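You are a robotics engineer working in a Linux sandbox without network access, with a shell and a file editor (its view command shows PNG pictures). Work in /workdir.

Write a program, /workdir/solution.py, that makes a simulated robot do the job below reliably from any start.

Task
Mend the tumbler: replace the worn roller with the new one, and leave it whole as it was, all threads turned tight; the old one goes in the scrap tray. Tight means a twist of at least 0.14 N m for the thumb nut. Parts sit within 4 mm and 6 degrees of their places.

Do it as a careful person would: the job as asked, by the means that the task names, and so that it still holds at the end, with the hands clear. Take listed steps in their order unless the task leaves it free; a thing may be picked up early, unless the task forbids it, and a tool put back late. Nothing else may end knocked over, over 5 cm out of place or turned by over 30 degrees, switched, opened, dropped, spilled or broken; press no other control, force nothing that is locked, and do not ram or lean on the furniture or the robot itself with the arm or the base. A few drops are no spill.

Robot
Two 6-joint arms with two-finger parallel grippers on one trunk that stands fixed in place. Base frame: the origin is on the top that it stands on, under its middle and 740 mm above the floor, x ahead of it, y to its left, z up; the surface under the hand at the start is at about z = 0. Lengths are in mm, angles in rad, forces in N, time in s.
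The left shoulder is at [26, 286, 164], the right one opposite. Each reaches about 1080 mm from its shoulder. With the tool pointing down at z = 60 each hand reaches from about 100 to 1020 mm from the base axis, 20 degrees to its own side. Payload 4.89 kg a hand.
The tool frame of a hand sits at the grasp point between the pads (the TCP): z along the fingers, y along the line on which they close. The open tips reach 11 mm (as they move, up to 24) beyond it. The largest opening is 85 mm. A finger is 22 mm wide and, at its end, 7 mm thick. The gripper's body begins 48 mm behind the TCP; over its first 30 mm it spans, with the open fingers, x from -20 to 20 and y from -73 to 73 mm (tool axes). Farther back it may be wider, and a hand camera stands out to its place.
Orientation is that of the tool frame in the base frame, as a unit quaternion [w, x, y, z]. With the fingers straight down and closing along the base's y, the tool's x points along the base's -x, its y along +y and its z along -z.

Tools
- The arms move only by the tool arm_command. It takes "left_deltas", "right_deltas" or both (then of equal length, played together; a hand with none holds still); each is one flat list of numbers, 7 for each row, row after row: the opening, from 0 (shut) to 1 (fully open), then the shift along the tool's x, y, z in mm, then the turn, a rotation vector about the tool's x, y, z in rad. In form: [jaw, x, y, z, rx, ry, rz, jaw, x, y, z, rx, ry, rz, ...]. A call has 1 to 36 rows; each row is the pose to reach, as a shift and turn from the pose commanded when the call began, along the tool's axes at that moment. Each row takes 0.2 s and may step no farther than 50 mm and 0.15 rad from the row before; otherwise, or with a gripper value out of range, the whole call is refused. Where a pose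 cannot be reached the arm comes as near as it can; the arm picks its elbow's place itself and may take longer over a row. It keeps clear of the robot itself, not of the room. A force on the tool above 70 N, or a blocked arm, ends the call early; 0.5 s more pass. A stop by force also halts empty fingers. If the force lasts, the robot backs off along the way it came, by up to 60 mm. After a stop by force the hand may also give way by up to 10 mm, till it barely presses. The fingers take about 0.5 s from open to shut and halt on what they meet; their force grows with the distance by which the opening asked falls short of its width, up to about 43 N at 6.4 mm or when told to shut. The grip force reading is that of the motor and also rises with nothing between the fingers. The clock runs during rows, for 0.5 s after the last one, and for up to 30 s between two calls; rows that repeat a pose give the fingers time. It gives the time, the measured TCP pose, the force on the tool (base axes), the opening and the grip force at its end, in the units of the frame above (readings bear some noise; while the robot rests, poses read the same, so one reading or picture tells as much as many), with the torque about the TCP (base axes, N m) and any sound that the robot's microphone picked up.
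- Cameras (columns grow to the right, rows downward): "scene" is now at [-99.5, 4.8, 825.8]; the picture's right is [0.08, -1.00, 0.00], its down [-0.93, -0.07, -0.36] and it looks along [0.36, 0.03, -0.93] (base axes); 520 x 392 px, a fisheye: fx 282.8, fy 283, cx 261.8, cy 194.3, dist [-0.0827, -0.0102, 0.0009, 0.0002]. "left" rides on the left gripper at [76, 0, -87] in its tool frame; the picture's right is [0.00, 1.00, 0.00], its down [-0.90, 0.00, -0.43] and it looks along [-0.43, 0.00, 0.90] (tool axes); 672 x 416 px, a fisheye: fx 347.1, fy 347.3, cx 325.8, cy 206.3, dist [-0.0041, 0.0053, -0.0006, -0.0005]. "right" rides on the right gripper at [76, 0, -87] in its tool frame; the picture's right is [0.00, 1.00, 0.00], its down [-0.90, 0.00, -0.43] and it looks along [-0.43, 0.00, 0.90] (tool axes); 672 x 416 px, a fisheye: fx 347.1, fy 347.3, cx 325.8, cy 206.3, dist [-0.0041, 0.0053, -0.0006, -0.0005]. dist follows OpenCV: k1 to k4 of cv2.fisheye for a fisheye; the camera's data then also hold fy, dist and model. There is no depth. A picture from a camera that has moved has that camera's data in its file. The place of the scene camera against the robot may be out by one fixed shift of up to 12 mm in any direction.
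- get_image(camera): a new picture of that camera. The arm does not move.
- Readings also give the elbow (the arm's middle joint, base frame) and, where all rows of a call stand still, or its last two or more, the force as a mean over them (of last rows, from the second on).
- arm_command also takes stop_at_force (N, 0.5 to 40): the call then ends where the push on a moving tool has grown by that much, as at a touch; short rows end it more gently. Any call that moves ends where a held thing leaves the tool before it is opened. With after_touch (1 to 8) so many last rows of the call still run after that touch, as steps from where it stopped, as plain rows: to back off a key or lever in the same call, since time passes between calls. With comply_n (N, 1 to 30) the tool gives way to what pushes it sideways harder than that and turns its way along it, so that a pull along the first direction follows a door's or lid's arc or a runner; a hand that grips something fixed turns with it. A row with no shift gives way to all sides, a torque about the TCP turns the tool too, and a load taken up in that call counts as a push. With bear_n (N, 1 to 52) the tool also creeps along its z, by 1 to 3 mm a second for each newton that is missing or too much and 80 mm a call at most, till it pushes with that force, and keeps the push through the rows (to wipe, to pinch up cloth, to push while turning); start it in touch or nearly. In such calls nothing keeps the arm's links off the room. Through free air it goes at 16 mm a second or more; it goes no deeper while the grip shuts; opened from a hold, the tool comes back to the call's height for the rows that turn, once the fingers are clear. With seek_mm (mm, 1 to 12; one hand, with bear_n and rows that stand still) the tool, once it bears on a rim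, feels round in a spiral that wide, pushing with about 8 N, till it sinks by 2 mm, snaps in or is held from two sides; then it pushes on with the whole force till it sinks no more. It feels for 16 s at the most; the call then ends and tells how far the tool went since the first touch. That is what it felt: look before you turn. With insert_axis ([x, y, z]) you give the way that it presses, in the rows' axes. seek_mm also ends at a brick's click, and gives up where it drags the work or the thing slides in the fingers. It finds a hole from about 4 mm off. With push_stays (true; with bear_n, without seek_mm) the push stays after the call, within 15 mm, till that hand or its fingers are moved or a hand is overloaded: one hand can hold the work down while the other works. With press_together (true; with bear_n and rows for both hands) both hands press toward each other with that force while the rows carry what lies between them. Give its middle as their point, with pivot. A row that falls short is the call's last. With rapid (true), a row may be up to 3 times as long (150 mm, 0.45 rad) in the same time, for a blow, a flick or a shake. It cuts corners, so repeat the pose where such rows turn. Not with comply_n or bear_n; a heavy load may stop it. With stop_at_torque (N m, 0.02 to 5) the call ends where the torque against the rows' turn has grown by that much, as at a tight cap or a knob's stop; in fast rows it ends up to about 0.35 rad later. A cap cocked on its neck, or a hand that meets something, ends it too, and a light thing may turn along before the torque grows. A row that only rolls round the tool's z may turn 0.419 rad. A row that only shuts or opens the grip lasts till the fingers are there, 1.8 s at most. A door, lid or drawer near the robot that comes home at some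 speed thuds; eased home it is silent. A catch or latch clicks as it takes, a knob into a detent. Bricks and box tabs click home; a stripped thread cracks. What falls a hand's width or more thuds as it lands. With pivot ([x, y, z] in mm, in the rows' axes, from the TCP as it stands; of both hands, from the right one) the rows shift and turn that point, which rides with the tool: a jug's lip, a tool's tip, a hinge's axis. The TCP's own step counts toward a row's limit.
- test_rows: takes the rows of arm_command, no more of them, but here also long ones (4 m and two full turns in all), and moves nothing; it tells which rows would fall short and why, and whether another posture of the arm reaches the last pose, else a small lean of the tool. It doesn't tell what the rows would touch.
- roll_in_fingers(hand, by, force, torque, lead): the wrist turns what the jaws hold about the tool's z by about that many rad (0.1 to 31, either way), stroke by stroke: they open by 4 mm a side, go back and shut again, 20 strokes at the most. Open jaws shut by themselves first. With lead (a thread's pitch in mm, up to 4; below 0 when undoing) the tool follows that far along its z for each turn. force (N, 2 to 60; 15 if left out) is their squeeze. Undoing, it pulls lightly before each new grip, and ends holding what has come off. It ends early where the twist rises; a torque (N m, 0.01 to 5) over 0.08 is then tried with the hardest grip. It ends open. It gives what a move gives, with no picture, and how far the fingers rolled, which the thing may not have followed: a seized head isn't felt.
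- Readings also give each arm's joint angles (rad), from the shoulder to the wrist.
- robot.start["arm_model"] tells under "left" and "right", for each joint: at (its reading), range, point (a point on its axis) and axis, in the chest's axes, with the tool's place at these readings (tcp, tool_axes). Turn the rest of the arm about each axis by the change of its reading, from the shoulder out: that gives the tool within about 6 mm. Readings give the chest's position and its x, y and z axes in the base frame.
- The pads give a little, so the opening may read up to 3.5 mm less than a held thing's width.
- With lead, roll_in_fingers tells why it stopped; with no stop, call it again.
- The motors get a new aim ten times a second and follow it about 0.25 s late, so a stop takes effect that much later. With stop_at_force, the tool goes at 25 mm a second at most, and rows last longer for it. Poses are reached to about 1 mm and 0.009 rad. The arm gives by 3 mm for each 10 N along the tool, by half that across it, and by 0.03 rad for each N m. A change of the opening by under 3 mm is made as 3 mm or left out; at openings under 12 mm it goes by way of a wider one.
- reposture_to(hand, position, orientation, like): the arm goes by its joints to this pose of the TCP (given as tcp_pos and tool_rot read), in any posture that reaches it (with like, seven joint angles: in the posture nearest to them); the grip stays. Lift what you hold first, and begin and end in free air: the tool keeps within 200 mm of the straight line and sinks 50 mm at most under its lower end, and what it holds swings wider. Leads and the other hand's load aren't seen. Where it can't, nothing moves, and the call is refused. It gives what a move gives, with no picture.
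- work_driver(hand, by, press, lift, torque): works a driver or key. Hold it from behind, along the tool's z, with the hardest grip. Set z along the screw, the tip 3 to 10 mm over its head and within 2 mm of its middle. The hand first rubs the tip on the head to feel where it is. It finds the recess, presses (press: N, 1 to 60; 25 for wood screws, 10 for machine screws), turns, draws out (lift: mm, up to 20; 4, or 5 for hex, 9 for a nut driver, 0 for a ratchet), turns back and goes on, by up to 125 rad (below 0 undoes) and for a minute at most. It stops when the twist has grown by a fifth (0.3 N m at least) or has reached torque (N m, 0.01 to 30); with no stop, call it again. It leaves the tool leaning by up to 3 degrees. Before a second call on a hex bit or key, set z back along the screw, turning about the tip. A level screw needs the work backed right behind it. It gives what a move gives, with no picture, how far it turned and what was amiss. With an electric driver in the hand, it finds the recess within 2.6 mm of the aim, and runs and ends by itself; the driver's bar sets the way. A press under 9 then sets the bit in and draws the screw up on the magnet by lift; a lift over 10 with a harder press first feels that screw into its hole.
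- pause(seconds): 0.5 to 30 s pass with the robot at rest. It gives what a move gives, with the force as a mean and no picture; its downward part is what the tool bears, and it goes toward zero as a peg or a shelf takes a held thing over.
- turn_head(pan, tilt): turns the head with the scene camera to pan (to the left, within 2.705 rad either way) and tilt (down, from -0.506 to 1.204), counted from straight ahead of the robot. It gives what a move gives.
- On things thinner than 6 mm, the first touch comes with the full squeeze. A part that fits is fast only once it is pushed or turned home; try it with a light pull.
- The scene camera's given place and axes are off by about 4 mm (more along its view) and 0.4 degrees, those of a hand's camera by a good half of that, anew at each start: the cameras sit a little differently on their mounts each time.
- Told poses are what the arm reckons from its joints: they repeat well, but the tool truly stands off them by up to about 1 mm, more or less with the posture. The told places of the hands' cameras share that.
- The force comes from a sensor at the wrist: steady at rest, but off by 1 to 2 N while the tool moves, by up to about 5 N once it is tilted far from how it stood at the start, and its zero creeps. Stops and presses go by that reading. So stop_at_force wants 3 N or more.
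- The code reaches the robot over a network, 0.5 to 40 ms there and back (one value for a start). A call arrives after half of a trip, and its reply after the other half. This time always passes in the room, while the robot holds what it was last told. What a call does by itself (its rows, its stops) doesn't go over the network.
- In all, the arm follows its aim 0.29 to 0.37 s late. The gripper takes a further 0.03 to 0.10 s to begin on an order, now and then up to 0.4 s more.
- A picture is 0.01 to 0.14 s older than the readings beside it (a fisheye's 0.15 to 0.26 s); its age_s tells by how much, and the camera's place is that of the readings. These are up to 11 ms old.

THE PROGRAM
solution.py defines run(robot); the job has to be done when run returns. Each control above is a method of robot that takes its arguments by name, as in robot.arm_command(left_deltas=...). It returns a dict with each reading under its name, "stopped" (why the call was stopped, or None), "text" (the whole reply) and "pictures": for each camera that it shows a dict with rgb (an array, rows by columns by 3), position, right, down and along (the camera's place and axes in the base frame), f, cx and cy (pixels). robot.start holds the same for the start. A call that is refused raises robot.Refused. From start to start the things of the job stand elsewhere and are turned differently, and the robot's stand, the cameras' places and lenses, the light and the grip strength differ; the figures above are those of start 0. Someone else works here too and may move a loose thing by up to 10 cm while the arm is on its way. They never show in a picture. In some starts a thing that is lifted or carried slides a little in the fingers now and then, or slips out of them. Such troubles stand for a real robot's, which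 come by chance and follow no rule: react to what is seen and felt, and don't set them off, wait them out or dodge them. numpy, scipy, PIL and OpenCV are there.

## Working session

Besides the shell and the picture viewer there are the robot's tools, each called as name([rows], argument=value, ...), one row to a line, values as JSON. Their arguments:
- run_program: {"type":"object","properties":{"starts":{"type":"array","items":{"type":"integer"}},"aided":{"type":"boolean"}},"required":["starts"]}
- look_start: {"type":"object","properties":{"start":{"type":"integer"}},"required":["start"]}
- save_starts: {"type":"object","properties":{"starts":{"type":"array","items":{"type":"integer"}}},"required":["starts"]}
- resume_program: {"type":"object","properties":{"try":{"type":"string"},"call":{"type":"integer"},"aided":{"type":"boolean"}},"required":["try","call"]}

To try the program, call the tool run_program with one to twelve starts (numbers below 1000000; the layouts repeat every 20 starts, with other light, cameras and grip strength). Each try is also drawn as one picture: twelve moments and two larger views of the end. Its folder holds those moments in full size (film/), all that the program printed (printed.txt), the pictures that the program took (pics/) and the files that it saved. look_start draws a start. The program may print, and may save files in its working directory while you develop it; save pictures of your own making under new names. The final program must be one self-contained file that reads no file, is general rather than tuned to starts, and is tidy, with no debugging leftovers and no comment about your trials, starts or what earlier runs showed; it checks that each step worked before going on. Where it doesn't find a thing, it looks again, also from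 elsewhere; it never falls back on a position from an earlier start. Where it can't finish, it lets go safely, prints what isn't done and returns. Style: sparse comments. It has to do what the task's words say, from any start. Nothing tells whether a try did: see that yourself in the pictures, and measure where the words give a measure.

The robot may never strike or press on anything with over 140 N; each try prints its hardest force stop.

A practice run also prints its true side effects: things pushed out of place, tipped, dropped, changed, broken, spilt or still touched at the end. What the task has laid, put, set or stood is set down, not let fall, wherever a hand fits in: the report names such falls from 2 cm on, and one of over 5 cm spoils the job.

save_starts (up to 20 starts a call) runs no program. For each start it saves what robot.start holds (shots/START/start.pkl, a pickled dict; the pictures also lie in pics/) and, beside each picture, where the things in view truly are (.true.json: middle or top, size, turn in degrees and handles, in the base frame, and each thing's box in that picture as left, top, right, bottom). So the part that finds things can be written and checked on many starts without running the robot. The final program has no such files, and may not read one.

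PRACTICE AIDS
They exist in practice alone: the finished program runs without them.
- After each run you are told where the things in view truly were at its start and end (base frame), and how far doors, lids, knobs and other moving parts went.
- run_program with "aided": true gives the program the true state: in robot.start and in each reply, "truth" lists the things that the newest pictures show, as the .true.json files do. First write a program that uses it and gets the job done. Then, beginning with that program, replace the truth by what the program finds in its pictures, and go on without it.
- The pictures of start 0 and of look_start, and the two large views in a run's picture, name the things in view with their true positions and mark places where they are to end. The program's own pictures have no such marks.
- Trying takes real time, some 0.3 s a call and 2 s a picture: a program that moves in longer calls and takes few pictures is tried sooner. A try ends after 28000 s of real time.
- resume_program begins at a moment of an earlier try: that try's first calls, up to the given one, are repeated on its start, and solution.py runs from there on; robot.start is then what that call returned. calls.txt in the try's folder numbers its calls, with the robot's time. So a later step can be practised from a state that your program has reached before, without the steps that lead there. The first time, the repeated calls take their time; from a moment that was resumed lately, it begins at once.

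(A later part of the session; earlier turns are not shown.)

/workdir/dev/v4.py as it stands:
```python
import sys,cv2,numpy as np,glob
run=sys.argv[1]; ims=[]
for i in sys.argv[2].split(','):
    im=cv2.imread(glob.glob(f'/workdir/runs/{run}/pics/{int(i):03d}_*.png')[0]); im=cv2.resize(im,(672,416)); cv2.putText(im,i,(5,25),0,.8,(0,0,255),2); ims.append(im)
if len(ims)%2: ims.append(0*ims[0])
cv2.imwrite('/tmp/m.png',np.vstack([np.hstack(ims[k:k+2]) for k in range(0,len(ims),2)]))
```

```bash
cd /workdir; cat dev/job.py
```

```text
# ---------------------------------------------------------------- arms

class Setback(Exception):
    """A step went wrong, but may be tried again."""


class GiveUp(Exception):
    pass


RISE = np.eye(6)[2]
GAPE = 11
TIP_FROM, TIP_TO = -0.5, 0.8
Grasp = namedtuple('Grasp', 'shift turn roll pitch width tips')


def stance(p, yaw, roll=0.0, pitch=0.0):
    """A hand pose with the fingers down; at yaw 0 the camera is on the robot's side, and pitch lifts it."""
    return np.array([*p, yaw, roll, pitch], float)


def tool_pose(hand):
    return pose(hand[:3], rot(hand[3] * UP) @ rot(hand[4] * X) @ rot((np.pi + hand[5]) * Y))


def raised(hand, height):
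    """The pose drawn back along the fingers to at least a height."""
    axis = tool_pose(hand)[:3, 2]
    return hand + stance(axis / axis[2] * max(0, height - hand[2]), 0)


def opening(grasp):
    return min(grasp.width + GAPE, 85)


def closing(grasp):
    """The room that the gripper takes as it shuts."""
    return gripper_model(opening(grasp)) + gripper_model(grasp.width)


def alike(a, b):
    a, b = tool_pose(a), tool_pose(b)
    return np.linalg.norm((a - b)[:2, 3]) < 10 and abs(a[:, 1] @ b[:, 1]) > 0.92 and a[:, 2] @ b[:, 2] > 0.98


class Arm:
    NEAREST = 252  # of a low wrist to the arm's base
    WRIST = 270  # behind the TCP

    def __init__(self, robot, name):
        self.robot, self.name, self.side = robot, name, 1 if name == 'left' else -1
        self.base = np.array([60, 420 * self.side, 0])
        self.home = stance([420, 400 * self.side, 330], 0)
        self.mount = self.load = self.grasp = None
        self.read(robot.start)
        self.jaw, self.aim = min(self.gap, 85), self.measured()

    def read(self, reply):
        w, x, y, z = reply[self.name + '_tool_rot']
        self.T = pose(reply[self.name + '_tcp_pos'], Rotation.from_quat([x, y, z, w]).as_matrix())
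        self.gap, self.clock = reply[self.name + '_finger_gap'], reply['t']
        return reply

    def heading(self, p):
        """The yaw at which the wrist is in the middle of its range."""
        d = p[:2] - self.base[:2]
        return bearing(d) + self.side * np.arcsin(min(1, 134 / np.hypot(*d)))

    def stance(self, p, yaw, roll=0.0, pitch=0.0):
        middle = self.heading(p)
        return stance(p, middle + wrap(yaw - middle), roll, pitch)

    def measured(self):
        return self.stance(self.T[:3, 3], *Rotation.from_matrix(self.T[:3, :3] @ rot(np.pi * Y)).as_euler('ZXY'))

    def lean(self, p, yaw):
        """The roll and pitch that keep the wrist off the shoulder."""
        out = (p - self.base) * LEVEL
        along, across, _ = unit(out) @ rot(yaw * UP) * max(0, self.NEAREST + 12 - np.linalg.norm(out)) / self.WRIST
        return -np.arcsin(across), np.arcsin(along)

    def strain(self, points, R):
        """How far the wrist comes too near the shoulder, or leans out over the back of the bench."""
        wrist = points - self.WRIST * R[:, 2]
        return (np.maximum(0, self.NEAREST - np.linalg.norm((wrist - self.base) * LEVEL, axis=-1))
                + np.maximum(0, wrist[..., 0] - np.maximum(points[..., 0] + 30, 400)))

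    def path(self, targets, step, turn):
        points = [self.aim]
        for target in targets:
            way = target - points[-1]
            n = int(max(np.linalg.norm(way[:3]) / step, np.linalg.norm(way[3:]) / turn)) + 1
            points += list(points[-1] + np.outer(np.arange(1, n + 1) / n, way))
        return points[1:]

    def rows(self, points):
        numbers = []
        for point in points:
            step = np.linalg.inv(self.T) @ tool_pose(point)
            numbers += [self.jaw / 85, *step[:3, 3], *Rotation.from_matrix(step[:3, :3]).as_rotvec()]
        return {self.name + '_deltas': [float(v) for v in numbers]}

    def go(self, *targets, step=30, turn=0.12, **options):
        """Pass through the targets and settle; returns whether a force ended the move."""
        points = self.path(targets, step, turn) + [targets[-1]] * 2
        for k in range(0, len(points), 36):
            reply = self.read(self.robot.arm_command(**self.rows(points[k:k + 36]), **options))
            short = 'out of reach' in reply['text']
            self.aim = self.measured() if reply['stopped'] or short or 'bear_n' in options else points[k:k + 36][-1]
            if self.load and ('left the tool' in str(reply['stopped']) or self.gap < 0.8 * self.grasp.width - 1):
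                self.load.attach(None, lost=True)
                self.load = None
                raise Setback('it slipped out of the fingers')
            if short:
                raise Setback('the arm fell short')
            if reply['stopped']:
                return True
        return False

    def feel(self, target, step=5, force=5):
        return self.go(target, step=step, stop_at_force=force)

    def grip(self, jaw):
        jaw = min(jaw, 85)
        if abs(jaw - self.jaw) > 1:
            self.read(self.robot.arm_command(**{self.name + '_deltas': [float(jaw) / 85] + [0.0] * 6}))
            self.jaw = jaw

    def roll(self, way, **options):
        """Turn a nut along its 1 mm thread until it stops or comes off; returns which."""
        for _ in range(6):
            reply = self.read(self.robot.roll_in_fingers(hand=self.name, by=31 * way, force=40, lead=way, **options))
            self.aim, self.jaw = self.measured(), min(self.gap, 85)
            if reply['stopped']:
                break
        return reply['stopped'] or ''

    def route(self, start, target, height):
        """Up to a height and across, keeping off the shoulder."""
        a, b = raised(start, height), raised(target, height)
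        way = (b - a)[:2]
        middle = a + (b - a) * np.clip((self.base[:2] - a[:2]) @ way / (way @ way + 1e-9), 0, 1)
        out = middle[:2] - self.base[:2]
        if np.linalg.norm(out) > self.NEAREST or min(np.linalg.norm(middle - a), np.linalg.norm(middle - b)) < 20:
            return [a, b]
        middle[:2] = self.base[:2] + unit(out) * (self.NEAREST + 10)
        return [a, middle, b]

    def reaches(self, targets):
        return 'every row is in reach' in self.robot.test_rows(**self.rows(self.path(targets, 400, 1.5)))['text']

    def hang(self):
        """How far the fingers or their load reach below the TCP."""
        return max(25, self.T[2, 3] - hull(self.load.solids())[:, 2].min()) if self.load else 25

    def level(self):
        """The pitch at which the load is upright, where it is nearly so."""
        x, _, z = self.load.local[:3, 2] * -np.sign(self.load.local[2, 2])
        return np.arctan2(x, -z) if z < -0.75 else self.grasp.pitch

    def carrying(self, p, yaw, pitch):
        """The hand pose that brings the load's middle to a point."""
        offset = apply(tool_pose(stance(np.zeros(3), yaw, 0, pitch)), self.load.local[:3, 3])
        return self.stance(p - offset, yaw, 0, pitch)

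    def look(self):
        picture = self.robot.get_image(camera=self.name)['pictures'][self.name]
        return View(picture, np.eye(4) if self.mount is None else self.mount, placed(gripper_model(self.gap), self.T))


# ---------------------------------------------------------------- the job

TWIST = 0.22
FALLEN = 0.81  # how clearly a part that has fallen over shows, against an upright one
BLOCKED = 100
TRUNK = post('black', 85, (0, 800))
TIME_LIMIT = 3600


class Job:
    def __init__(self, robot):
        self.robot, self.left, self.right = robot, Arm(robot, 'left'), Arm(robot, 'right')
        self.arms = [self.right, self.left]
        self.tumbler = Thing('tumbler', TUMBLER)
        self.tray, self.scrap = Thing('parts tray', PARTS_TRAY), Thing('scrap tray', SCRAP_TRAY)
        self.barrel = Thing('barrel', BARREL, pose([0, 0, 100.5]), (50, -51))
        self.nuts = [Thing('thumb nut', NUT, pose([x, 0, 97]), spot)
                     for x, spot in ((STUD_X, (78, 53)), (-STUD_X, (75, 12)))]
        self.keepers = [Thing('keeper', KEEPER, pose([x, 0, 83], rot(QUARTER * UP)), spot)
                        for x, spot in ((STUD_X, (-35, 56)), (-STUD_X, (-35, 6)))]
        self.worn = Thing('worn roller', WORN_ROLLER, pose([0, -ROLLER_Y, 70]))
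        self.new = Thing('new roller', NEW_ROLLER, self.worn.seat, (0, -10))
        self.fixtures = [self.tumbler, self.tray, self.scrap]
        self.parts = [self.barrel, *self.nuts, *self.keepers, self.worn, self.new]
        for part in self.parts[:-1]:
            part.parent, part.local, part.lost = self.tumbler, part.seat, False
        self.failed, self.amiss, self.slack_nuts, self.inspected = [], set(), set(), False

    @property
    def things(self):
        return [t for t in self.fixtures + self.parts if not t.lost and not getattr(t.parent, 'lost', False)]

    def standing(self, *but):
        """The solids of all that no hand holds."""
        return [s for t in self.things if t not in but and t.parent not in self.arms for s in t.solids()]

    # Moving about

    def height(self, arm):
        """The TCP's height at which fingers and load pass over everything."""
        return max([103] + [hull([s])[:, 2].max() for s in self.standing()]) + arm.hang() + 14

    def travel(self, arm, target):
        """Go to a pose, or as far over it as it takes to keep clear."""
        if target is not arm.home:
            self.make_room(arm)
        way = arm.route(arm.aim, target, self.height(arm))
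        if arm.load and arm.load.kind in (NUT, KEEPER):
            way = next((detour for detour in self.detours(way[0], way[-1]) if arm.reaches(detour)), way)
        if arm.go(*way, step=35 if arm.load else 48, turn=0.3, rapid=True):
            raise Setback('the hand met something on its way')

    def detours(self, a, b):
        """Ways over the tumbler's end and round it: a small part that fell into it would be hard to get out."""
        if self.tumbler.under(a[:3]) == self.tumbler.under(b[:3]):
            return []
        if self.tumbler.under(b[:3]):
            return [way[::-1] for way in self.detours(b, a)]
        end, ways = 120 * np.sign(apply(np.linalg.inv(self.tumbler.T), a[:3])[0]), []
        for side in (-80, 80):
            stops = [a[:3]]
            for corner in apply(self.tumbler.T, [[end, 0, a[2]], [end, side, a[2]], [-end, side, a[2]]]):
                if any(self.tumbler.under(p, 12) for p in np.linspace(stops[-1], b[:3], 30)):
                    stops.append(corner)
            stops = np.array(stops + [b[:3]])
            gone = np.r_[0, np.linalg.norm(np.diff(stops, axis=0), axis=1).cumsum()]
            way = np.c_[stops, a[3:] + np.outer(gone / gone[-1], (b - a)[3:])]
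            ways.append((gone[-1] + abs(stops[:, 0] - 280).max(), list(way)))
        return [way for _, way in sorted(ways, key=first)]

    def make_room(self, busy=None):
        for arm in self.arms:
            if arm is not busy and np.linalg.norm(arm.aim - arm.home) > 1:
                self.travel(arm, arm.home)

    def reaches(self, arm, *targets):
        if any(abs(target[3] - arm.heading(target)) > 2.9 for target in targets):
            return False
        self.make_room(arm)
        legs = zip([arm.aim, *targets], targets)
        return arm.reaches([hand for a, b in legs for hand in arm.route(a, b, self.height(arm)) + [b]])

    # Finding things

    def floor(self, p):
        """The height of what lies under a point."""
        heights = zip(self.fixtures, (DECK_Z, TRAY_FLOOR, TRAY_FLOOR))
        return next((height for fixture, height in heights if fixture.under(p)), 0)

    def plausible(self, view, thing, T):
        """Whether the view could show a thing here; a small one off the fixtures must have the mat round it."""
        eye, p, body = view.T[:3, 3], T[:3, 3], placed(thing.kind.model[:1], T)
        scene = [s for t in self.things if thing not in (t, t.parent) for s in t.solids()] + view.blockers

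        def in_sight(points):
            depths = cast(scene, eye, unit(points - eye)).min(0)
            return (depths > np.linalg.norm(points - eye, axis=1)) & view.shows(view.project(points))

        if thing in self.fixtures:
            return in_sight(hull(body)).mean() > 0.35
        core = hull([body[0]._replace(half=0.4 * body[0].half)])
        if clearance([s for s in scene if s.colour != 'steel'], core) < 0 or not in_sight(p[None])[0]:
            return False
        if self.floor(p) or thing.kind not in (NUT, KEEPER):
            return True
        angles = np.linspace(0, 2 * np.pi, 30)
        ring = np.c_[np.cos(angles) * (body[0].half[0] + 14), np.sin(angles) * 26, 0 * angles]
        ring = ring @ rot(bearing(T[:3, 0]) * UP).T + p * LEVEL
        mat, seen = sample(view.likeness('mat'), view.project(ring)[None])[0] > 0.25, in_sight(ring)
        return (mat & seen).sum() > max(10, (0.52 if thing.kind is NUT else 0.76) * seen.sum())

    def candidates(self, view, thing, centre, radius, count=2):
        model = thing.kind.model + [s for t in self.parts if t.parent is thing for s in placed(t.kind.model, t.local)]
        yaws, found = np.arange(0, thing.kind.turn, np.pi / 30), []
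        areas = [(0 if thing in self.fixtures else 2, centre, radius)]
        if thing in self.parts and not self.tumbler.lost and self.tumbler.under(centre, radius):
            areas += [(level, self.tumbler.p, 105) for level in (DECK_Z, 80)]
        for level, *area in areas:
            for rest, tilt in thing.kind.rests:
                lying = pose((level + rest) * UP, tilt)
                poses = (T @ lying for T in islice(search(view, placed(model, lying), *area, yaws), 12))
                poses = (T for T in poses if thing is self.tumbler or self.tumbler.under(T[:3, 3]) == (level > 2))
                found += islice((T for T in poses if self.plausible(view, thing, T)), count)
        return found

    def measure(self, view, thing, T):
        """Fit a loose thing from a guess, lying flat if it nearly does; returns its support and pose."""
        thing.T, thing.lost = T, False
        if thing in self.fixtures:
            thing.T = pose(thing.p * LEVEL, rot(thing.yaw * UP))
            return fit([view], {thing: slack(8, 8, 0.5, 0.03, 0.03, 5)}, self.things, 8)[0], thing.T
        support, T = fit([view], {thing: slack(5, 5, 3, 6, 6, 8)}, self.things, 5)[0], thing.T
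        for rest, tilt in thing.kind.rests if thing not in (self.new, self.worn) else []:
            R, p = T[:3, :3], T[:3, 3]
            lean, drop, ray = R @ tilt.T @ UP, p[2] - rest - self.floor(p), p - view.T[:3, 3]
            if lean[2] > 0.93 and abs(drop) < 8:
                thing.T = pose(p - ray * drop / ray[2], rot(np.cross(lean, UP)) @ R)
                support, = fit([view], {thing: slack(3, 3, 0.1, 0.1, 0.1, 3)}, self.things, 3)
                return support / (1 if tilt is UPRIGHT else FALLEN), thing.T
        return support, T

    def sight(self, view, thing, centre=None):
        """Measure a thing where it was last seen or else wherever it has got to; returns the support, if any."""
< truncated lines 316-463 >
...abs(grasp.shift) * (grasp.width / 80) ** 2
                cost += 8 * rank + 10 * abs(grasp.roll) + 5 * abs(grasp.pitch) - 7 * grasp.tips
                options.append((cost + BLOCKED * blocks, arm, grasp))
        return sorted(options, key=first)

    def free(self, part, *ignored):
        return self.options(part, *ignored)[0][0] < BLOCKED / 2

    def choose(self, part, onward):
        """The best arm and grasp that reach the part and, if it is to go `onward`, its seat."""
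        seat = self.tumbler.T @ part.seat
        for _, arm, grasp in self.options(part):
            stops = [self.hand_on(arm, part, grasp)]
            if onward and part.upright and part.kind is not NUT:
                stops.append(arm.stance(seat[:3, 3] + 15 * UP, bearing(seat[:3, 0]) + grasp.turn, 0, grasp.pitch))
            if self.reaches(arm, *stops):
                return arm, grasp
        raise GiveUp(f'no hand reaches the {part.name}')

    def approach(self, part, onward=False):
        """Lower the open fingers around a part; returns the arm."""
        for _ in range(3):
            (arm, grasp), planned = self.choose(part, onward), part.T
            self.travel(arm, self.hand_on(arm, part, grasp))
            self.find(arm, part)
            if abs((part.T - planned) * [30, 30, 30, 1]).max() < 10:
                break
        else:
            raise Setback('it does not keep still')
        hand, arm.grasp = self.hand_on(arm, part, grasp), grasp
        arm.grip(opening(grasp))
        self.travel(arm, hand)
        self.failed.append(hand)
        if arm.feel(raised(hand, hand[2] + 5)):
            raise Setback('the fingers met something')
        if part.parent is None:
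            self.measure_closely(arm.look(), part)
            hand = self.hand_on(arm, part, grasp)
            arm.go(raised(hand, arm.aim[2]))
        if arm.feel(hand, step=1.5, force=4):
            arm.go(arm.aim + RISE)
        return arm

    def strokes(self, part, fixture):
        """Costs, arms and end poses of strokes that push a part along a fixture's wall and past its end."""
        foot, body, solids = fixture.solids()[0], hull(part.solids()), self.standing(part, fixture)
        place = apply(np.linalg.inv(foot.T), part.p)
        gaps = (abs(place) - foot.half)[:2]
        k = gaps.argmax()
        for arm, way in product(self.arms, (1, -1)):
            out, ahead = np.sign(place[k]) * foot.T[:3, k], way * foot.T[:3, 1 - k]
            tips = part.p + max(0, 15 - gaps[k]) * out + (((body - part.p) @ ahead).min() - 18) * ahead
            start = arm.stance(tips, bearing(-out), 0.25 * np.cross(ahead, out)[2], -0.2)
            start = raised(start, 0.7 * tips[2] + tip_reach(0))
            stroke = np.linspace(0, foot.half[1 - k] - way * place[1 - k] + 55, 4)[:, None] * (ahead + 0.1 * out)
            moving = np.r_[body, hull(placed(gripper_model(0), tool_pose(start)))]
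            cost = np.linalg.norm(stroke[-1]) + 25 * arm.strain(start[:3] + stroke, tool_pose(start)[:3, :3]).max()
            cost += 300 * (clearance(solids + [TRUNK], moving + stroke[:, None]) < 0).sum()
            yield cost, arm, start, start + stance(stroke[-1], 0)

    def sweep(self, part, fixture):
        """Push out a part that lies too near a fixture to be gripped."""
        for _, arm, start, end in sorted(self.strokes(part, fixture), key=first):
            if not any(alike(start, old) for old in self.failed) and self.reaches(arm, start, end):
                self.failed.append(start)
                self.travel(arm, start)
                arm.grip(0)
                if not arm.feel(start):
                    arm.feel(end, force=10)
                    part.T = pose((arm.aim - start)[:3] * LEVEL) @ part.T
                arm.go(raised(arm.aim, self.height(arm)), step=15)
                arm.grip(85)
                part.lost = True
                return self.find(arm, part)

    def take(self, part, onward=False):
        nearest = min(self.fixtures, key=lambda fixture: clearance(fixture.solids(), part.p[None] + 30 * UP))
        if nearest.under(part.p, 60) and not self.floor(part.p) and not self.free(part):
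            self.sweep(part, nearest)
        arm = self.approach(part, onward)
        if part.kind is NUT and part.parent:
            self.slack_nuts.add(part)
            if 'come off' not in arm.roll(-1):
                raise Setback('it does not come off')
            part.T = pose(apply(arm.T, (tip_reach(arm.gap) - NUT.bite) * UP))
        if part.kind is NUT and part.upright:
            part.T = pose(part.p, rot(arm.aim[3] * UP))
        width = arm.grasp.width
        arm.grip(0 if width < 30 else 0.7 * width)
        if not 0.85 * width - 1 < arm.gap < width + 2:
            part.lost = part.parent is None
            raise Setback('the fingers did not close on it')
        parent, start = part.parent, arm.aim
        part.attach(arm)
        arm.load = part
        self.amiss.add(part)
        R = part.local[:3, :3]
        across = R[:, abs(R[1]).argmax()]
        part.local = pose(part.local[:3, 3] * [1, 0, 1], rot(np.cross(across * np.sign(across[1]), Y)) @ R)
        if arm.feel(start + (part.kind.entry + 5) * RISE, step=3, force=12):
            arm.feel(start, step=3)
            self.release(arm, parent)
            raise Setback('it is caught')
        return arm

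    # Putting things

    def release(self, arm, parent):
        arm.load.attach(parent)
        arm.load = None
        self.withdraw(arm)

    def withdraw(self, arm):
        if arm.aim[2] < self.height(arm) - 1:
            arm.grip(max(arm.jaw, opening(arm.grasp)) if arm.grasp else arm.jaw)
            arm.go(raised(arm.aim, self.height(arm)), step=15)

    def free_spot(self, arm, tray):
        """The hand pose that lays the load in a tray, near its own spot and with room for the fingers."""
        part, pitch = arm.load, TIP_TO if arm.grasp.tips else arm.level()
        (x, y, _), axes = tray.kind.model[0].half - 5, rot(tray.yaw * UP)
        solids, options = self.standing(tray), []
        for turn in np.arange(4) * QUARTER:
            tool = tool_pose(arm.carrying(np.zeros(3), turn, pitch))
            body = hull(placed(part.kind.model, tool @ part.local))
            height = TRAY_FLOOR - body[:, 2].min()
            points = np.r_[body, hull(placed(gripper_model(opening(arm.grasp)), tool))] + height * UP
            low = points[points[:, 2] < 2 * tray.kind.model[1].half[2] + 2]
            (x0, y0, _), (x1, y1, _) = low.min(0), low.max(0)
            if x1 - x0 > 2 * x or y1 - y0 > 2 * y:
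                continue
            offsets = grid(np.linspace(-x - x0, x - x1, 25), np.linspace(-y - y0, y - y1, 37), [0]).reshape(-1, 3)
            spots = offsets @ axes.T + tray.p * LEVEL
            room = clearance(solids, spots[:, None] + points[points[:, 2] < 110][::3] @ axes.T)
            costs = np.linalg.norm(offsets[:, :2] - part.spot, axis=1) + 25 * arm.strain(spots, axes @ tool[:3, :3])
            costs += np.interp(room, [-9, 3, 8, 28], [3000, 40, 15, 0])
            for hand in self.failed:
                costs += 100 * (np.linalg.norm(spots[:, :2] - hand[:2], axis=1) < 30)
            for k in costs.argsort()[np.arange(0, np.sqrt(len(costs)), 4).astype(int) ** 2]:
                hand = arm.carrying(spots[k] + height * UP, tray.yaw + turn, pitch)
                options.append((costs[k] + 20 * abs(wrap(hand[3])), hand))
        options.sort(key=first)
        if not (part.upright or arm.grasp.tips):
            options.sort(key=lambda option: not self.tippable(part, tool_pose(option[1]) @ part.local))
        for _, hand in options:
            if self.reaches(arm, hand):
                return hand
        raise GiveUp(f'the hand does not reach the {tray.name}')

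    def tippable(self, part, T):
        ghost = Thing(part.name, part.kind)
        ghost.T = T
        cost, _, grasp = self.options(ghost)[0]
        return grasp.tips and cost < 0

    def lay(self, arm):
        part = arm.load
        tray = self.scrap if part is self.worn else self.tray
        hand, planned = self.free_spot(arm, tray), tray.T
        self.travel(arm, hand)
        self.find(arm, tray)
        if abs((tray.T - planned) * [100, 100, 100, 1]).max() > 2:
            hand = self.free_spot(arm, tray)
        self.travel(arm, hand)
        if arm.feel(hand + 10 * RISE) or not arm.feel(hand - 8 * RISE, step=1.2, force=3.5):
            self.failed.append(hand)
            raise Setback('it does not come to rest in the tray')
        self.release(arm, None)
        self.amiss.discard(part)
        part.lost = arm.grasp.tips
        self.find(arm, part)

    def seat(self, arm):
        part = arm.load

        def hand():
            goal = self.tumbler.T @ part.perch
            yaw = 0 if part.kind is NUT else arm.measured()[3] + bearing(goal[:3, 0]) - part.yaw
            return arm.carrying(goal[:3, 3], yaw, arm.level())

        for _ in range(4):
            planned = hand()
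            self.travel(arm, planned)
            view = arm.look()
            if not self.sight(view, self.tumbler):
                self.find(arm, self.tumbler)
                continue
            if part is not self.barrel:
                self.refine(view, part, slack(1.5, 0.2, 3, 0.3, 4, 0.4), 6)
            goal = hand()
            if np.linalg.norm(goal[:2] - planned[:2]) > 8:
                continue
            arm.go(raised(goal, arm.aim[2]))
            if arm.feel(goal + (part.kind.entry + 4) * RISE):
                continue
            arm.feel(goal - 3 * RISE, step=1.2, force=4)
            for seek in ({}, {'seek_mm': 3}):
                arm.go(arm.aim, bear_n=8, **seek)
                if arm.aim[2] < goal[2] + (1.5 if part.kind in (NUT, KEEPER) else 5):
                    arm.go(stance(arm.aim[:3], *goal[3:]))
                    self.release(arm, self.tumbler)
                    part.local = part.perch
                    return
            arm.feel(goal + (part.kind.entry + 5) * RISE, step=3, force=15)
        raise Setback('it does not go home')

    def check_seat(self, arm, part):
        rest = part.local
        self.amiss.add(part)
        for view in self.views(arm, part.p):
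            if self.sight(view, part):
                off = np.linalg.inv(rest) @ part.local
                axis = 2 if part.kind is NUT else 0
                if np.linalg.norm(off[:3, 3]) < 2.5 and abs(off[axis, axis]) > np.cos(0.07):
                    self.amiss.discard(part)
                    return
            part.local = rest
        raise Setback('it does not sit right')

    # The steps

    def locate(self, thing):
        self.find(self.left if thing.p[1] > 0 else self.right, thing)

    def remove(self, part):
        self.lay(part.parent if part.parent in self.arms else self.take(self.hindrance(part) or part))

    def retrieve(self, part):
        """Set a part that has fallen down properly, if the fingers have room at it."""
        self.amiss.discard(part)
        if self.free(part):
            self.remove(part)

    def hindrance(self, part):
        """Another loose part that leaves the fingers no room at this one."""
        if part.parent is None and not self.free(part):
            return next((other for other in self.parts if other.parent is None and self.free(part, other)), None)

    def install(self, part):
        if self.hindrance(part):
            return self.remove(part)
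        arm = self.take(part, onward=True)
        if not part.upright or abs(arm.grasp.pitch) > 0.35 or (part.kind is KEEPER and arm.grasp.shift):
            return self.lay(arm)
        self.seat(arm)
        self.check_seat(arm, part)

    def tighten(self, nut):
        arm = self.approach(nut)
        if nut.parent is None:
            return
        self.amiss.add(nut)
        tight = 'rose to the torque' in arm.roll(1, torque=TWIST)
        self.withdraw(arm)
        nut.local = nut.seat
        self.check_seat(arm, nut)
        if not tight:
            raise Setback('it is not tight')
        self.slack_nuts.discard(nut)

    def inspect(self, part):
        self.locate(self.scrap)
        self.locate(part)
        self.inspected = True

    def steps_left(self):
        """What is still to be done as things stand, in order."""
        seated = [part for part in self.parts if part.parent is self.tumbler]
        strays = [part for part in self.parts if part.parent is None and self.tumbler.under(part.p)]
        steps = [(self.calibrate, arm) for arm in self.arms[::-1] if arm.mount is None]
        steps += [(self.remove, arm.load) for arm in self.arms if arm.load]
        steps += [(self.locate, thing) for thing in self.fixtures + self.parts if thing.lost]
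        steps += [(self.remove, part) for part in seated if part in self.amiss]
        steps += [(self.remove, part) for part in strays if not seated or self.free(part)]
        steps += [(self.retrieve, part) for part in (self.barrel, self.worn) if part in self.amiss]
        if strays or self.worn in seated:
            steps += [(self.remove, part) for part in seated]
        if not all(self.scrap.under(p) for p in hull(self.worn.solids())):
            steps.append((self.remove, self.worn))
        for part in (self.new, *self.keepers[::-1], *self.nuts[::-1], self.barrel):
            if part not in seated:
                steps.append((self.install, part))
            if part in self.slack_nuts:
                steps.append((self.tighten, part))
        return steps if self.inspected else steps + [(self.inspect, self.worn)]

    def mend(self):
        self.survey()
        setbacks = 0
        while steps := self.steps_left():
            if setbacks > 20 or max(arm.clock for arm in self.arms) > TIME_LIMIT:
                raise GiveUp('too many tries have failed')
            step, thing = steps[0]
            try:
                for arm in self.arms:
                    if not arm.load:
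                        self.withdraw(arm)
                step(thing)
                self.failed = []
            except (Setback, self.robot.Refused) as trouble:
                print(f'{step.__name__} {thing.name}: {trouble}')
                self.robot.pause(seconds=2)
                setbacks += 1

    def clear_away(self):
        """Set down whatever is still held and take the hands back."""
        for arm in self.arms:
            with suppress(Setback, GiveUp, self.robot.Refused):
                if arm.load:
                    arm.feel(arm.aim - (arm.aim[2] - 15) * RISE)
                    self.release(arm, None)
                self.withdraw(arm)
                self.travel(arm, arm.home)


def run(robot):
    job = Job(robot)
    try:
        job.mend()
        print('The tumbler is mended.')
    except (GiveUp, Setback, robot.Refused) as trouble:
        print(f'Stopped: {trouble}. Not done:', ', '.join(f'{step.__name__} {t.name}' for step, t in job.steps_left()))
    job.clear_away()
```

```bash
cd /workdir; python3 dev/v4.py 029_start102 171,182,185,199,202,206; sed -n 150,215p runs/029_start102/calls.txt | tr '\n' ';'
```

```text
150 630.4 s arm_command;151 632.6 s test_rows;152 634.8 s arm_command;153 637.3 s pause;154 637.3 s get_image;155 644.0 s test_rows;156 646.1 s arm_command;157 646.1 s get_image;158 658.5 s arm_command;159 658.5 s test_rows;160 658.5 s test_rows;161 658.6 s test_rows;162 661.8 s arm_command;163 667.5 s arm_command;164 675.4 s arm_command;165 678.4 s arm_command;166 681.1 s arm_command;167 682.5 s arm_command;168 682.5 s test_rows;169 684.4 s arm_command;170 684.4 s get_image;171 689.6 s test_rows;172 691.7 s arm_command;173 691.7 s get_image;174 693.1 s arm_command;175 694.5 s arm_command;176 700.2 s arm_command;177 700.2 s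 get_image;178 701.6 s arm_command;179 703.4 s arm_command;180 704.5 s arm_command;181 706.9 s arm_command;182 708.5 s test_rows;183 712.1 s arm_command;184 712.2 s get_image;185 714.2 s arm_command;186 719.5 s arm_command;187 722.5 s arm_command;188 723.6 s arm_command;189 726.2 s arm_command;190 726.3 s get_image;191 727.0 s test_rows;192 729.0 s arm_command;193 729.0 s get_image;194 731.6 s test_rows;195 733.2 s arm_command;196 733.2 s get_image;197 734.8 s arm_command;198 740.5 s arm_command;199 740.5 s get_image;200 741.8 s arm_command;201 743.6 s arm_command;202 744.7 s arm_command;203 747.1 s arm_command;204 750.6 s arm_command;205 750.6 s get_image;206 752.1 s arm_command;207 755.1 s arm_command;208 759.3 s arm_command;209 760.6 s arm_command;210 761.8 s arm_command;211 763.3 s arm_command;212 765.3 s arm_command;213 765.4 s get_image;214 770.3 s arm_command;215 770.4 s test_rows;
```

View /tmp/m.png

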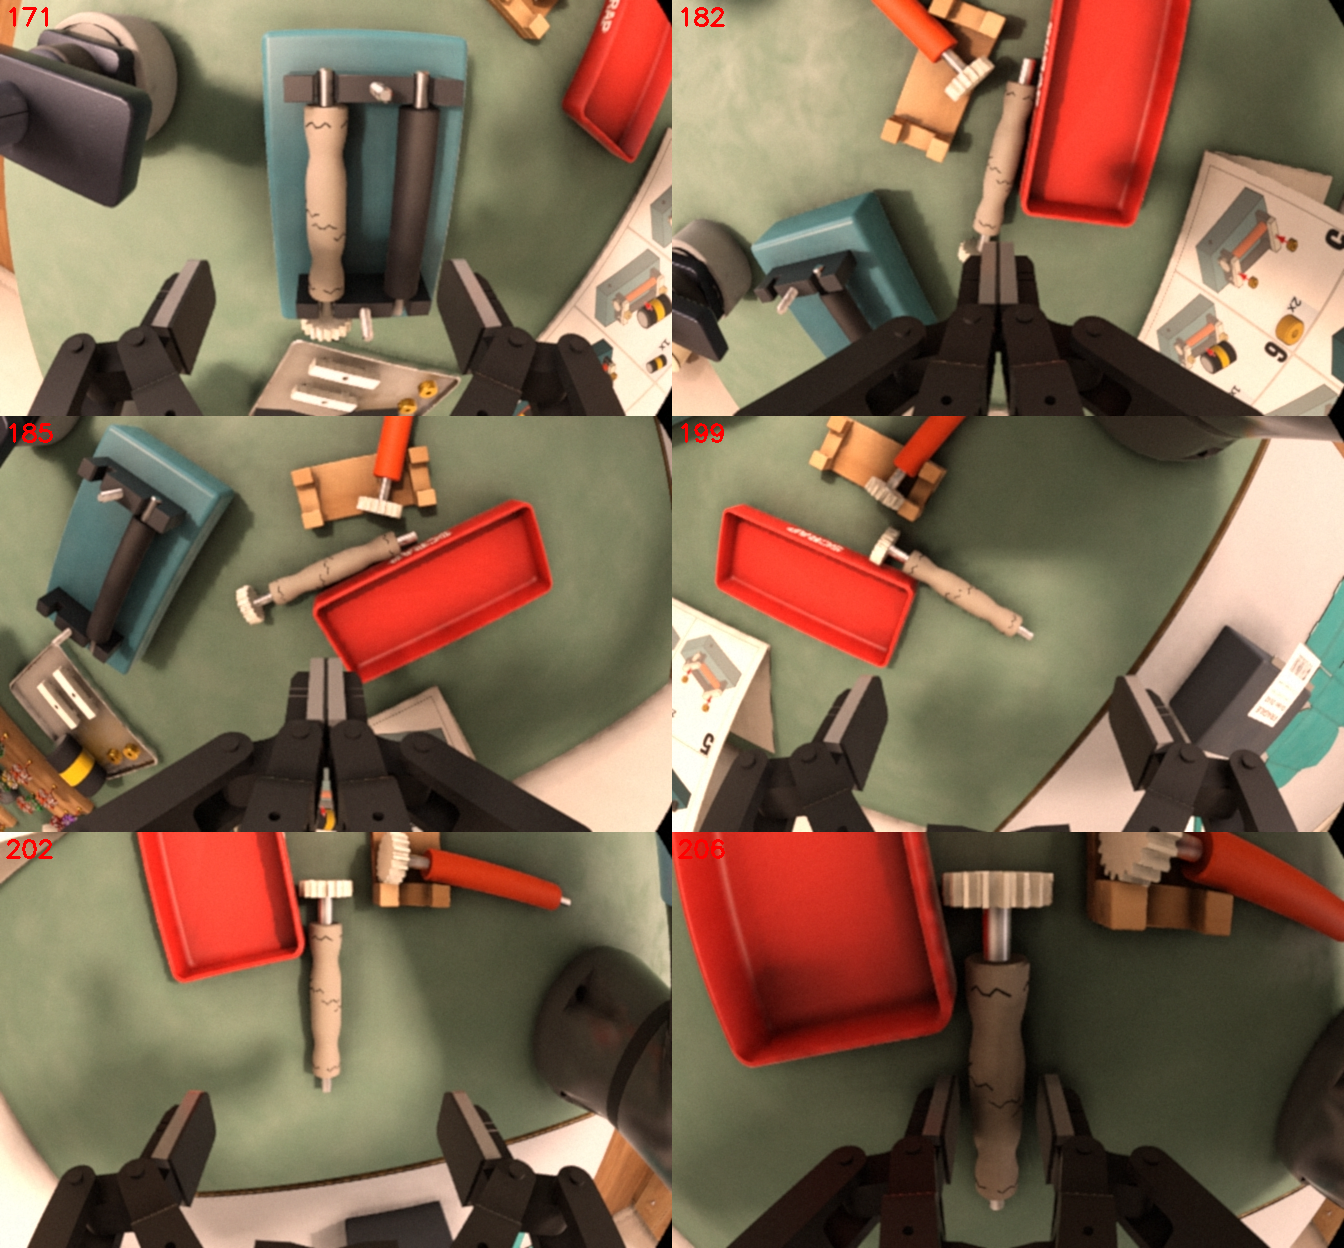

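```bash
cd /workdir; sed -n 314,465p dev/job.py
```

```text
    def sight(self, view, thing, centre=None):
        """Measure a thing where it was last seen or else wherever it has got to; returns the support, if any."""
        if thing.parent is self.tumbler:
            return self.sight(view, self.tumbler) and self.measure_seated(view, thing)
        before, lost = thing.local, thing.lost
        centre = thing.p if centre is None else centre
        support, T = (0, None) if lost else self.measure(view, thing, before)
        if lost and thing in self.parts:
            support, T = self.measure(view, thing, self.tumbler.T @ thing.perch)
            support *= self.plausible(view, thing, T)
        if support < thing.kind.sure or thing in (self.tray, self.scrap):
            guesses = self.candidates(view, thing, centre, 220 if lost else 130)
            if thing.kind.turn > np.pi:
                guesses += [guess @ pose(R=rot(np.pi * UP)) for guess in guesses]
            if thing is self.tray:
                guesses += [guess @ pose(12 * way) for guess in guesses[:1] for way in (X, -X, Y, -Y)]
            rivals = [self.measure(view, thing, guess) for guess in guesses]
            rival = max((r for r in rivals if self.plausible(view, thing, r[1])), key=first, default=(0, None))
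            if rival[0] > 1.15 * support:
                support, T = rival
        if support < 0.66 * thing.kind.sure:
            thing.local, thing.lost = before, lost
            return 0
        flip = thing.kind.turn == np.pi and T[2, 2] > 0.7 and T[:3, 0] @ before[:3, 0] < 0
        thing.T = T @ pose(R=rot(flip * np.pi * UP))
        return support

    def measure_closely(self, view, part):
        """Measure a part between the open fingers, where it shows best which way up a keeper lies."""
        seen, flipped = part.T, part.T @ pose(R=UPSIDE_DOWN)
        support, T = self.measure(view, part, seen)
        if part.kind is KEEPER and seen[2, 2] > 0.7 and self.measure(view, part, flipped)[0] > max(1.15 * support, 0.3):
            raise Setback('it lies upside down')
        part.T = T if support > 0.8 * part.kind.sure and np.linalg.norm((T - seen)[:3, 3]) < 6 else seen

    def measure_seated(self, view, part):
        give = {'barrel': slack(5, 0.5, 1, 0.2, 0.5, 0.5), 'thumb nut': slack(0.3, 0.3, 4, 1, 1, 1),
                'keeper': slack(0.4, 0.4, 2, 0.5, 1, 3)}.get(part.name, slack(2, 0.3, 1, 0.1, 0.5, 0.3))
        return self.refine(view, part, give, 4)

    def refine(self, view, part, give, span):
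        before = part.local
        support, = fit([view], {part: give}, self.things, span)
        if support > 0.55 * part.kind.sure:
            return support
        part.local = before
        return 0

    def views(self, arm, spot):
        """Pictures from where the hand is, if it points near a spot, and then from over it with the wrist turned."""
        if np.linalg.norm(apply(np.linalg.inv(arm.T), spot)[:2]) < 60:
            yield arm.look()
        for turn in (0, 2, -2):
            hand = stance(spot * LEVEL + 190 * UP, arm.heading(spot) + turn)
            if self.reaches(arm, hand):
                self.travel(arm, hand)
                yield arm.look()

    def find(self, arm, thing):
        """Look for a thing at its last place and then all over the table, till it is clearly seen."""
        if not thing.lost and any(self.sight(view, thing) for view in self.views(arm, thing.p)):
            return
        thing.attach(None, lost=True)
        spots, sightings = grid([170, 340], [-300, -100, 100, 300], [0]).reshape(-1, 3), []
        for spot in [thing.p] + sorted(spots, key=lambda p: np.linalg.norm(p - thing.p)):
            for view in self.views(arm, spot):
                sightings.append((self.sight(view, thing, spot), thing.T))
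                thing.lost = True
                if sightings[-1][0] > thing.kind.sure:
                    break
            support, T = max(sightings, key=first, default=(0, None))
            if support > 0.85 * thing.kind.sure:
                break
        if not support:
            raise GiveUp(f'the {thing.name} is nowhere to be seen')
        thing.T, thing.lost = T, False

    def survey(self):
        """Take hints from the head's camera where to look for things."""
        for arm in self.arms:
            arm.go(raised(arm.aim, arm.home[2]), arm.home, step=45)
        self.robot.turn_head(pan=0, tilt=1.2)
        view = View(self.robot.get_image(camera='scene')['pictures']['scene'])
        for thing in self.fixtures + [self.new]:
            hints = (T for T in self.candidates(view, thing, thing.p, 380, count=4)
                     if all(np.linalg.norm(T[:3, 3] - arm.base) > 170 for arm in self.arms))
            thing.local = next(hints, thing.local)

    def calibrate(self, arm):
        """Find how the hand's camera really sits, from views of the tumbler with the wrist turned."""
        self.travel(arm, stance(self.tumbler.p + 240 * UP, arm.heading(self.tumbler.p) - 2))
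        views = [arm.look()]
        if not self.sight(views[0], self.tumbler):
            self.find(arm, self.tumbler)
            raise Setback('it stood elsewhere')
        spot = self.tumbler.p * LEVEL
        for yaw in arm.heading(spot) + np.array([-2, 0, 2]):
            self.travel(arm, stance(spot + 168 * UP + 15 * rot(yaw * UP) @ X, yaw))
            views.append(arm.look())
        self.tumbler.T = pose(spot, rot(self.tumbler.yaw * UP))
        fit(views, {self.tumbler: slack(10, 10, 0.1, 0.03, 0.03, 5)}, self.things, 9, calibrate=True)
        gives = {self.tumbler: slack(2, 2, 0.1, 0.03, 0.03, 1), self.barrel: slack(5, 0.5, 1, 0.3, 0.3, 0.5),
                 self.worn: slack(2, 0.3, 0.3, 0.05, 0.05, 0.2),
                 **{keeper: slack(0.5, 0.5, 0.3, 0.1, 0.1, 2) for keeper in self.keepers}}
        if fit(views, gives, self.things, 3, calibrate=True)[0] < 0.42:
            self.tumbler.lost = True
            raise Setback('the views do not agree')
        arm.mount = views[0].mount

    # Taking things

    def grasps(self, arm, part):
        """Ways to grip a part. One that has fallen over is held so that tilting the hand tips it up again."""
        kind = part.kind
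        if part.upright:
            turns = np.arange(kind.ways) * 2 * np.pi / kind.ways
            ways = [(shift, turn, 0, False) for shift in kind.shifts for turn in turns if not (shift and part.parent)]
        else:
            ways = [(0, k * QUARTER, 0, kind is NUT and k % 2) for k in range(4)]
            if kind is KEEPER and self.tray.under(part.p):
                ways += [(0, turn, TIP_FROM, True) for turn in (QUARTER, -QUARTER)
                         if rot((part.yaw + turn) * UP) @ X @ part.T[:3, 2] < 0.5]
        if kind is KEEPER and not part.parent:
            ways += [(shift, turn, 0, False) for shift in (6, -6) for turn in (QUARTER, -QUARTER)]
        body = hull(part.solids()[:1])
        for shift, turn, tilt, tips in ways:
            along, across, _ = rot((part.yaw + turn) * UP).T
            roll, pitch = (0, tilt) if tilt or part.parent else arm.lean(part.p + shift * along, part.yaw + turn)
            yield Grasp(shift, turn, roll, pitch, np.ptp(body @ across), tips)

    def hand_on(self, arm, part, grasp):
        spot = apply(part.T, grasp.shift * rot(grasp.turn * UP) @ X)
        hand = arm.stance(spot, part.yaw + grasp.turn, grasp.roll, grasp.pitch)
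        hand[:3] -= (tip_reach(grasp.width) - (part.kind.bite if part.upright else 5)) * tool_pose(hand)[:3, 2]
        fingers = hull(placed(closing(grasp), tool_pose(hand)))
        return raised(hand, hand[2] + self.floor(part.p) + 0.5 - fingers[:, 2].min())

    def options(self, part, *ignored):
        """Costs, arms and grasps, best first; one that has no room or has failed before counts as blocked."""
        solids, options = self.standing(part, *ignored), []
        points = hull(solids)
        for rank, arm in enumerate(self.arms[::-1] if part in (self.new, self.worn) else self.arms):
            for grasp in self.grasps(arm, part):
                hand = self.hand_on(arm, part, grasp)
                tool = tool_pose(hand + 3 * RISE)
                gripper = placed(closing(grasp), tool)
                room = min(clearance(solids, hull(gripper)), clearance(gripper, points))
                blocks = sum(alike(hand, old) for old in self.failed) + (room < -1)
                blocks += arm.strain(tool[:3, 3], tool[:3, :3]) > 5
                cost = max(0, 2 - room) + 0.3 * abs(wrap(hand[3])) + abs(grasp.shift) * (grasp.width / 80) ** 2
                cost += 8 * rank + 10 * abs(grasp.roll) + 5 * abs(grasp.pitch) - 7 * grasp.tips
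                options.append((cost + BLOCKED * blocks, arm, grasp))
```

```bash
cd /workdir; python3 - <<'E'
import cv2,numpy as np
r='runs/029_start102/'
ims=[]
for f in ['pics/005_scene.png','film/03_70s.png','film/06_402s.png','film/07_570s.png','film/08_703s.png','film/09_822s.png']:
    im=cv2.imread(r+f); h,w=im.shape[:2]
    c=im[int(.3*h):int(.62*h),int(.25*w):int(.6*w)]
    c=cv2.resize(c,(600,410),interpolation=cv2.INTER_CUBIC); cv2.putText(c,f,(5,25),0,.8,(0,255,255),2); ims.append(c)
cv2.imwrite('/tmp/m.png',np.vstack([np.hstack(ims[k:k+2]) for k in range(0,6,2)]))
E
sed -n 125,152p runs/029_start102/calls.txt | tr '\n' ';'
```

```text
125 579.3 s get_image;126 581.2 s arm_command;127 583.4 s arm_command;128 585.3 s arm_command;129 586.3 s arm_command;130 589.1 s arm_command;131 593.1 s test_rows;132 593.1 s test_rows;133 597.8 s arm_command;134 597.8 s get_image;135 600.5 s arm_command;136 605.8 s arm_command;137 608.6 s arm_command;138 609.7 s arm_command;139 612.3 s arm_command;140 612.4 s get_image;141 615.2 s arm_command;142 615.2 s test_rows;143 618.7 s arm_command;144 618.7 s get_image;145 620.3 s arm_command;146 621.8 s arm_command;147 625.0 s arm_command;148 626.9 s arm_command;149 627.9 s arm_command;150 630.4 s arm_command;151 632.6 s test_rows;152 634.8 s arm_command;
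```

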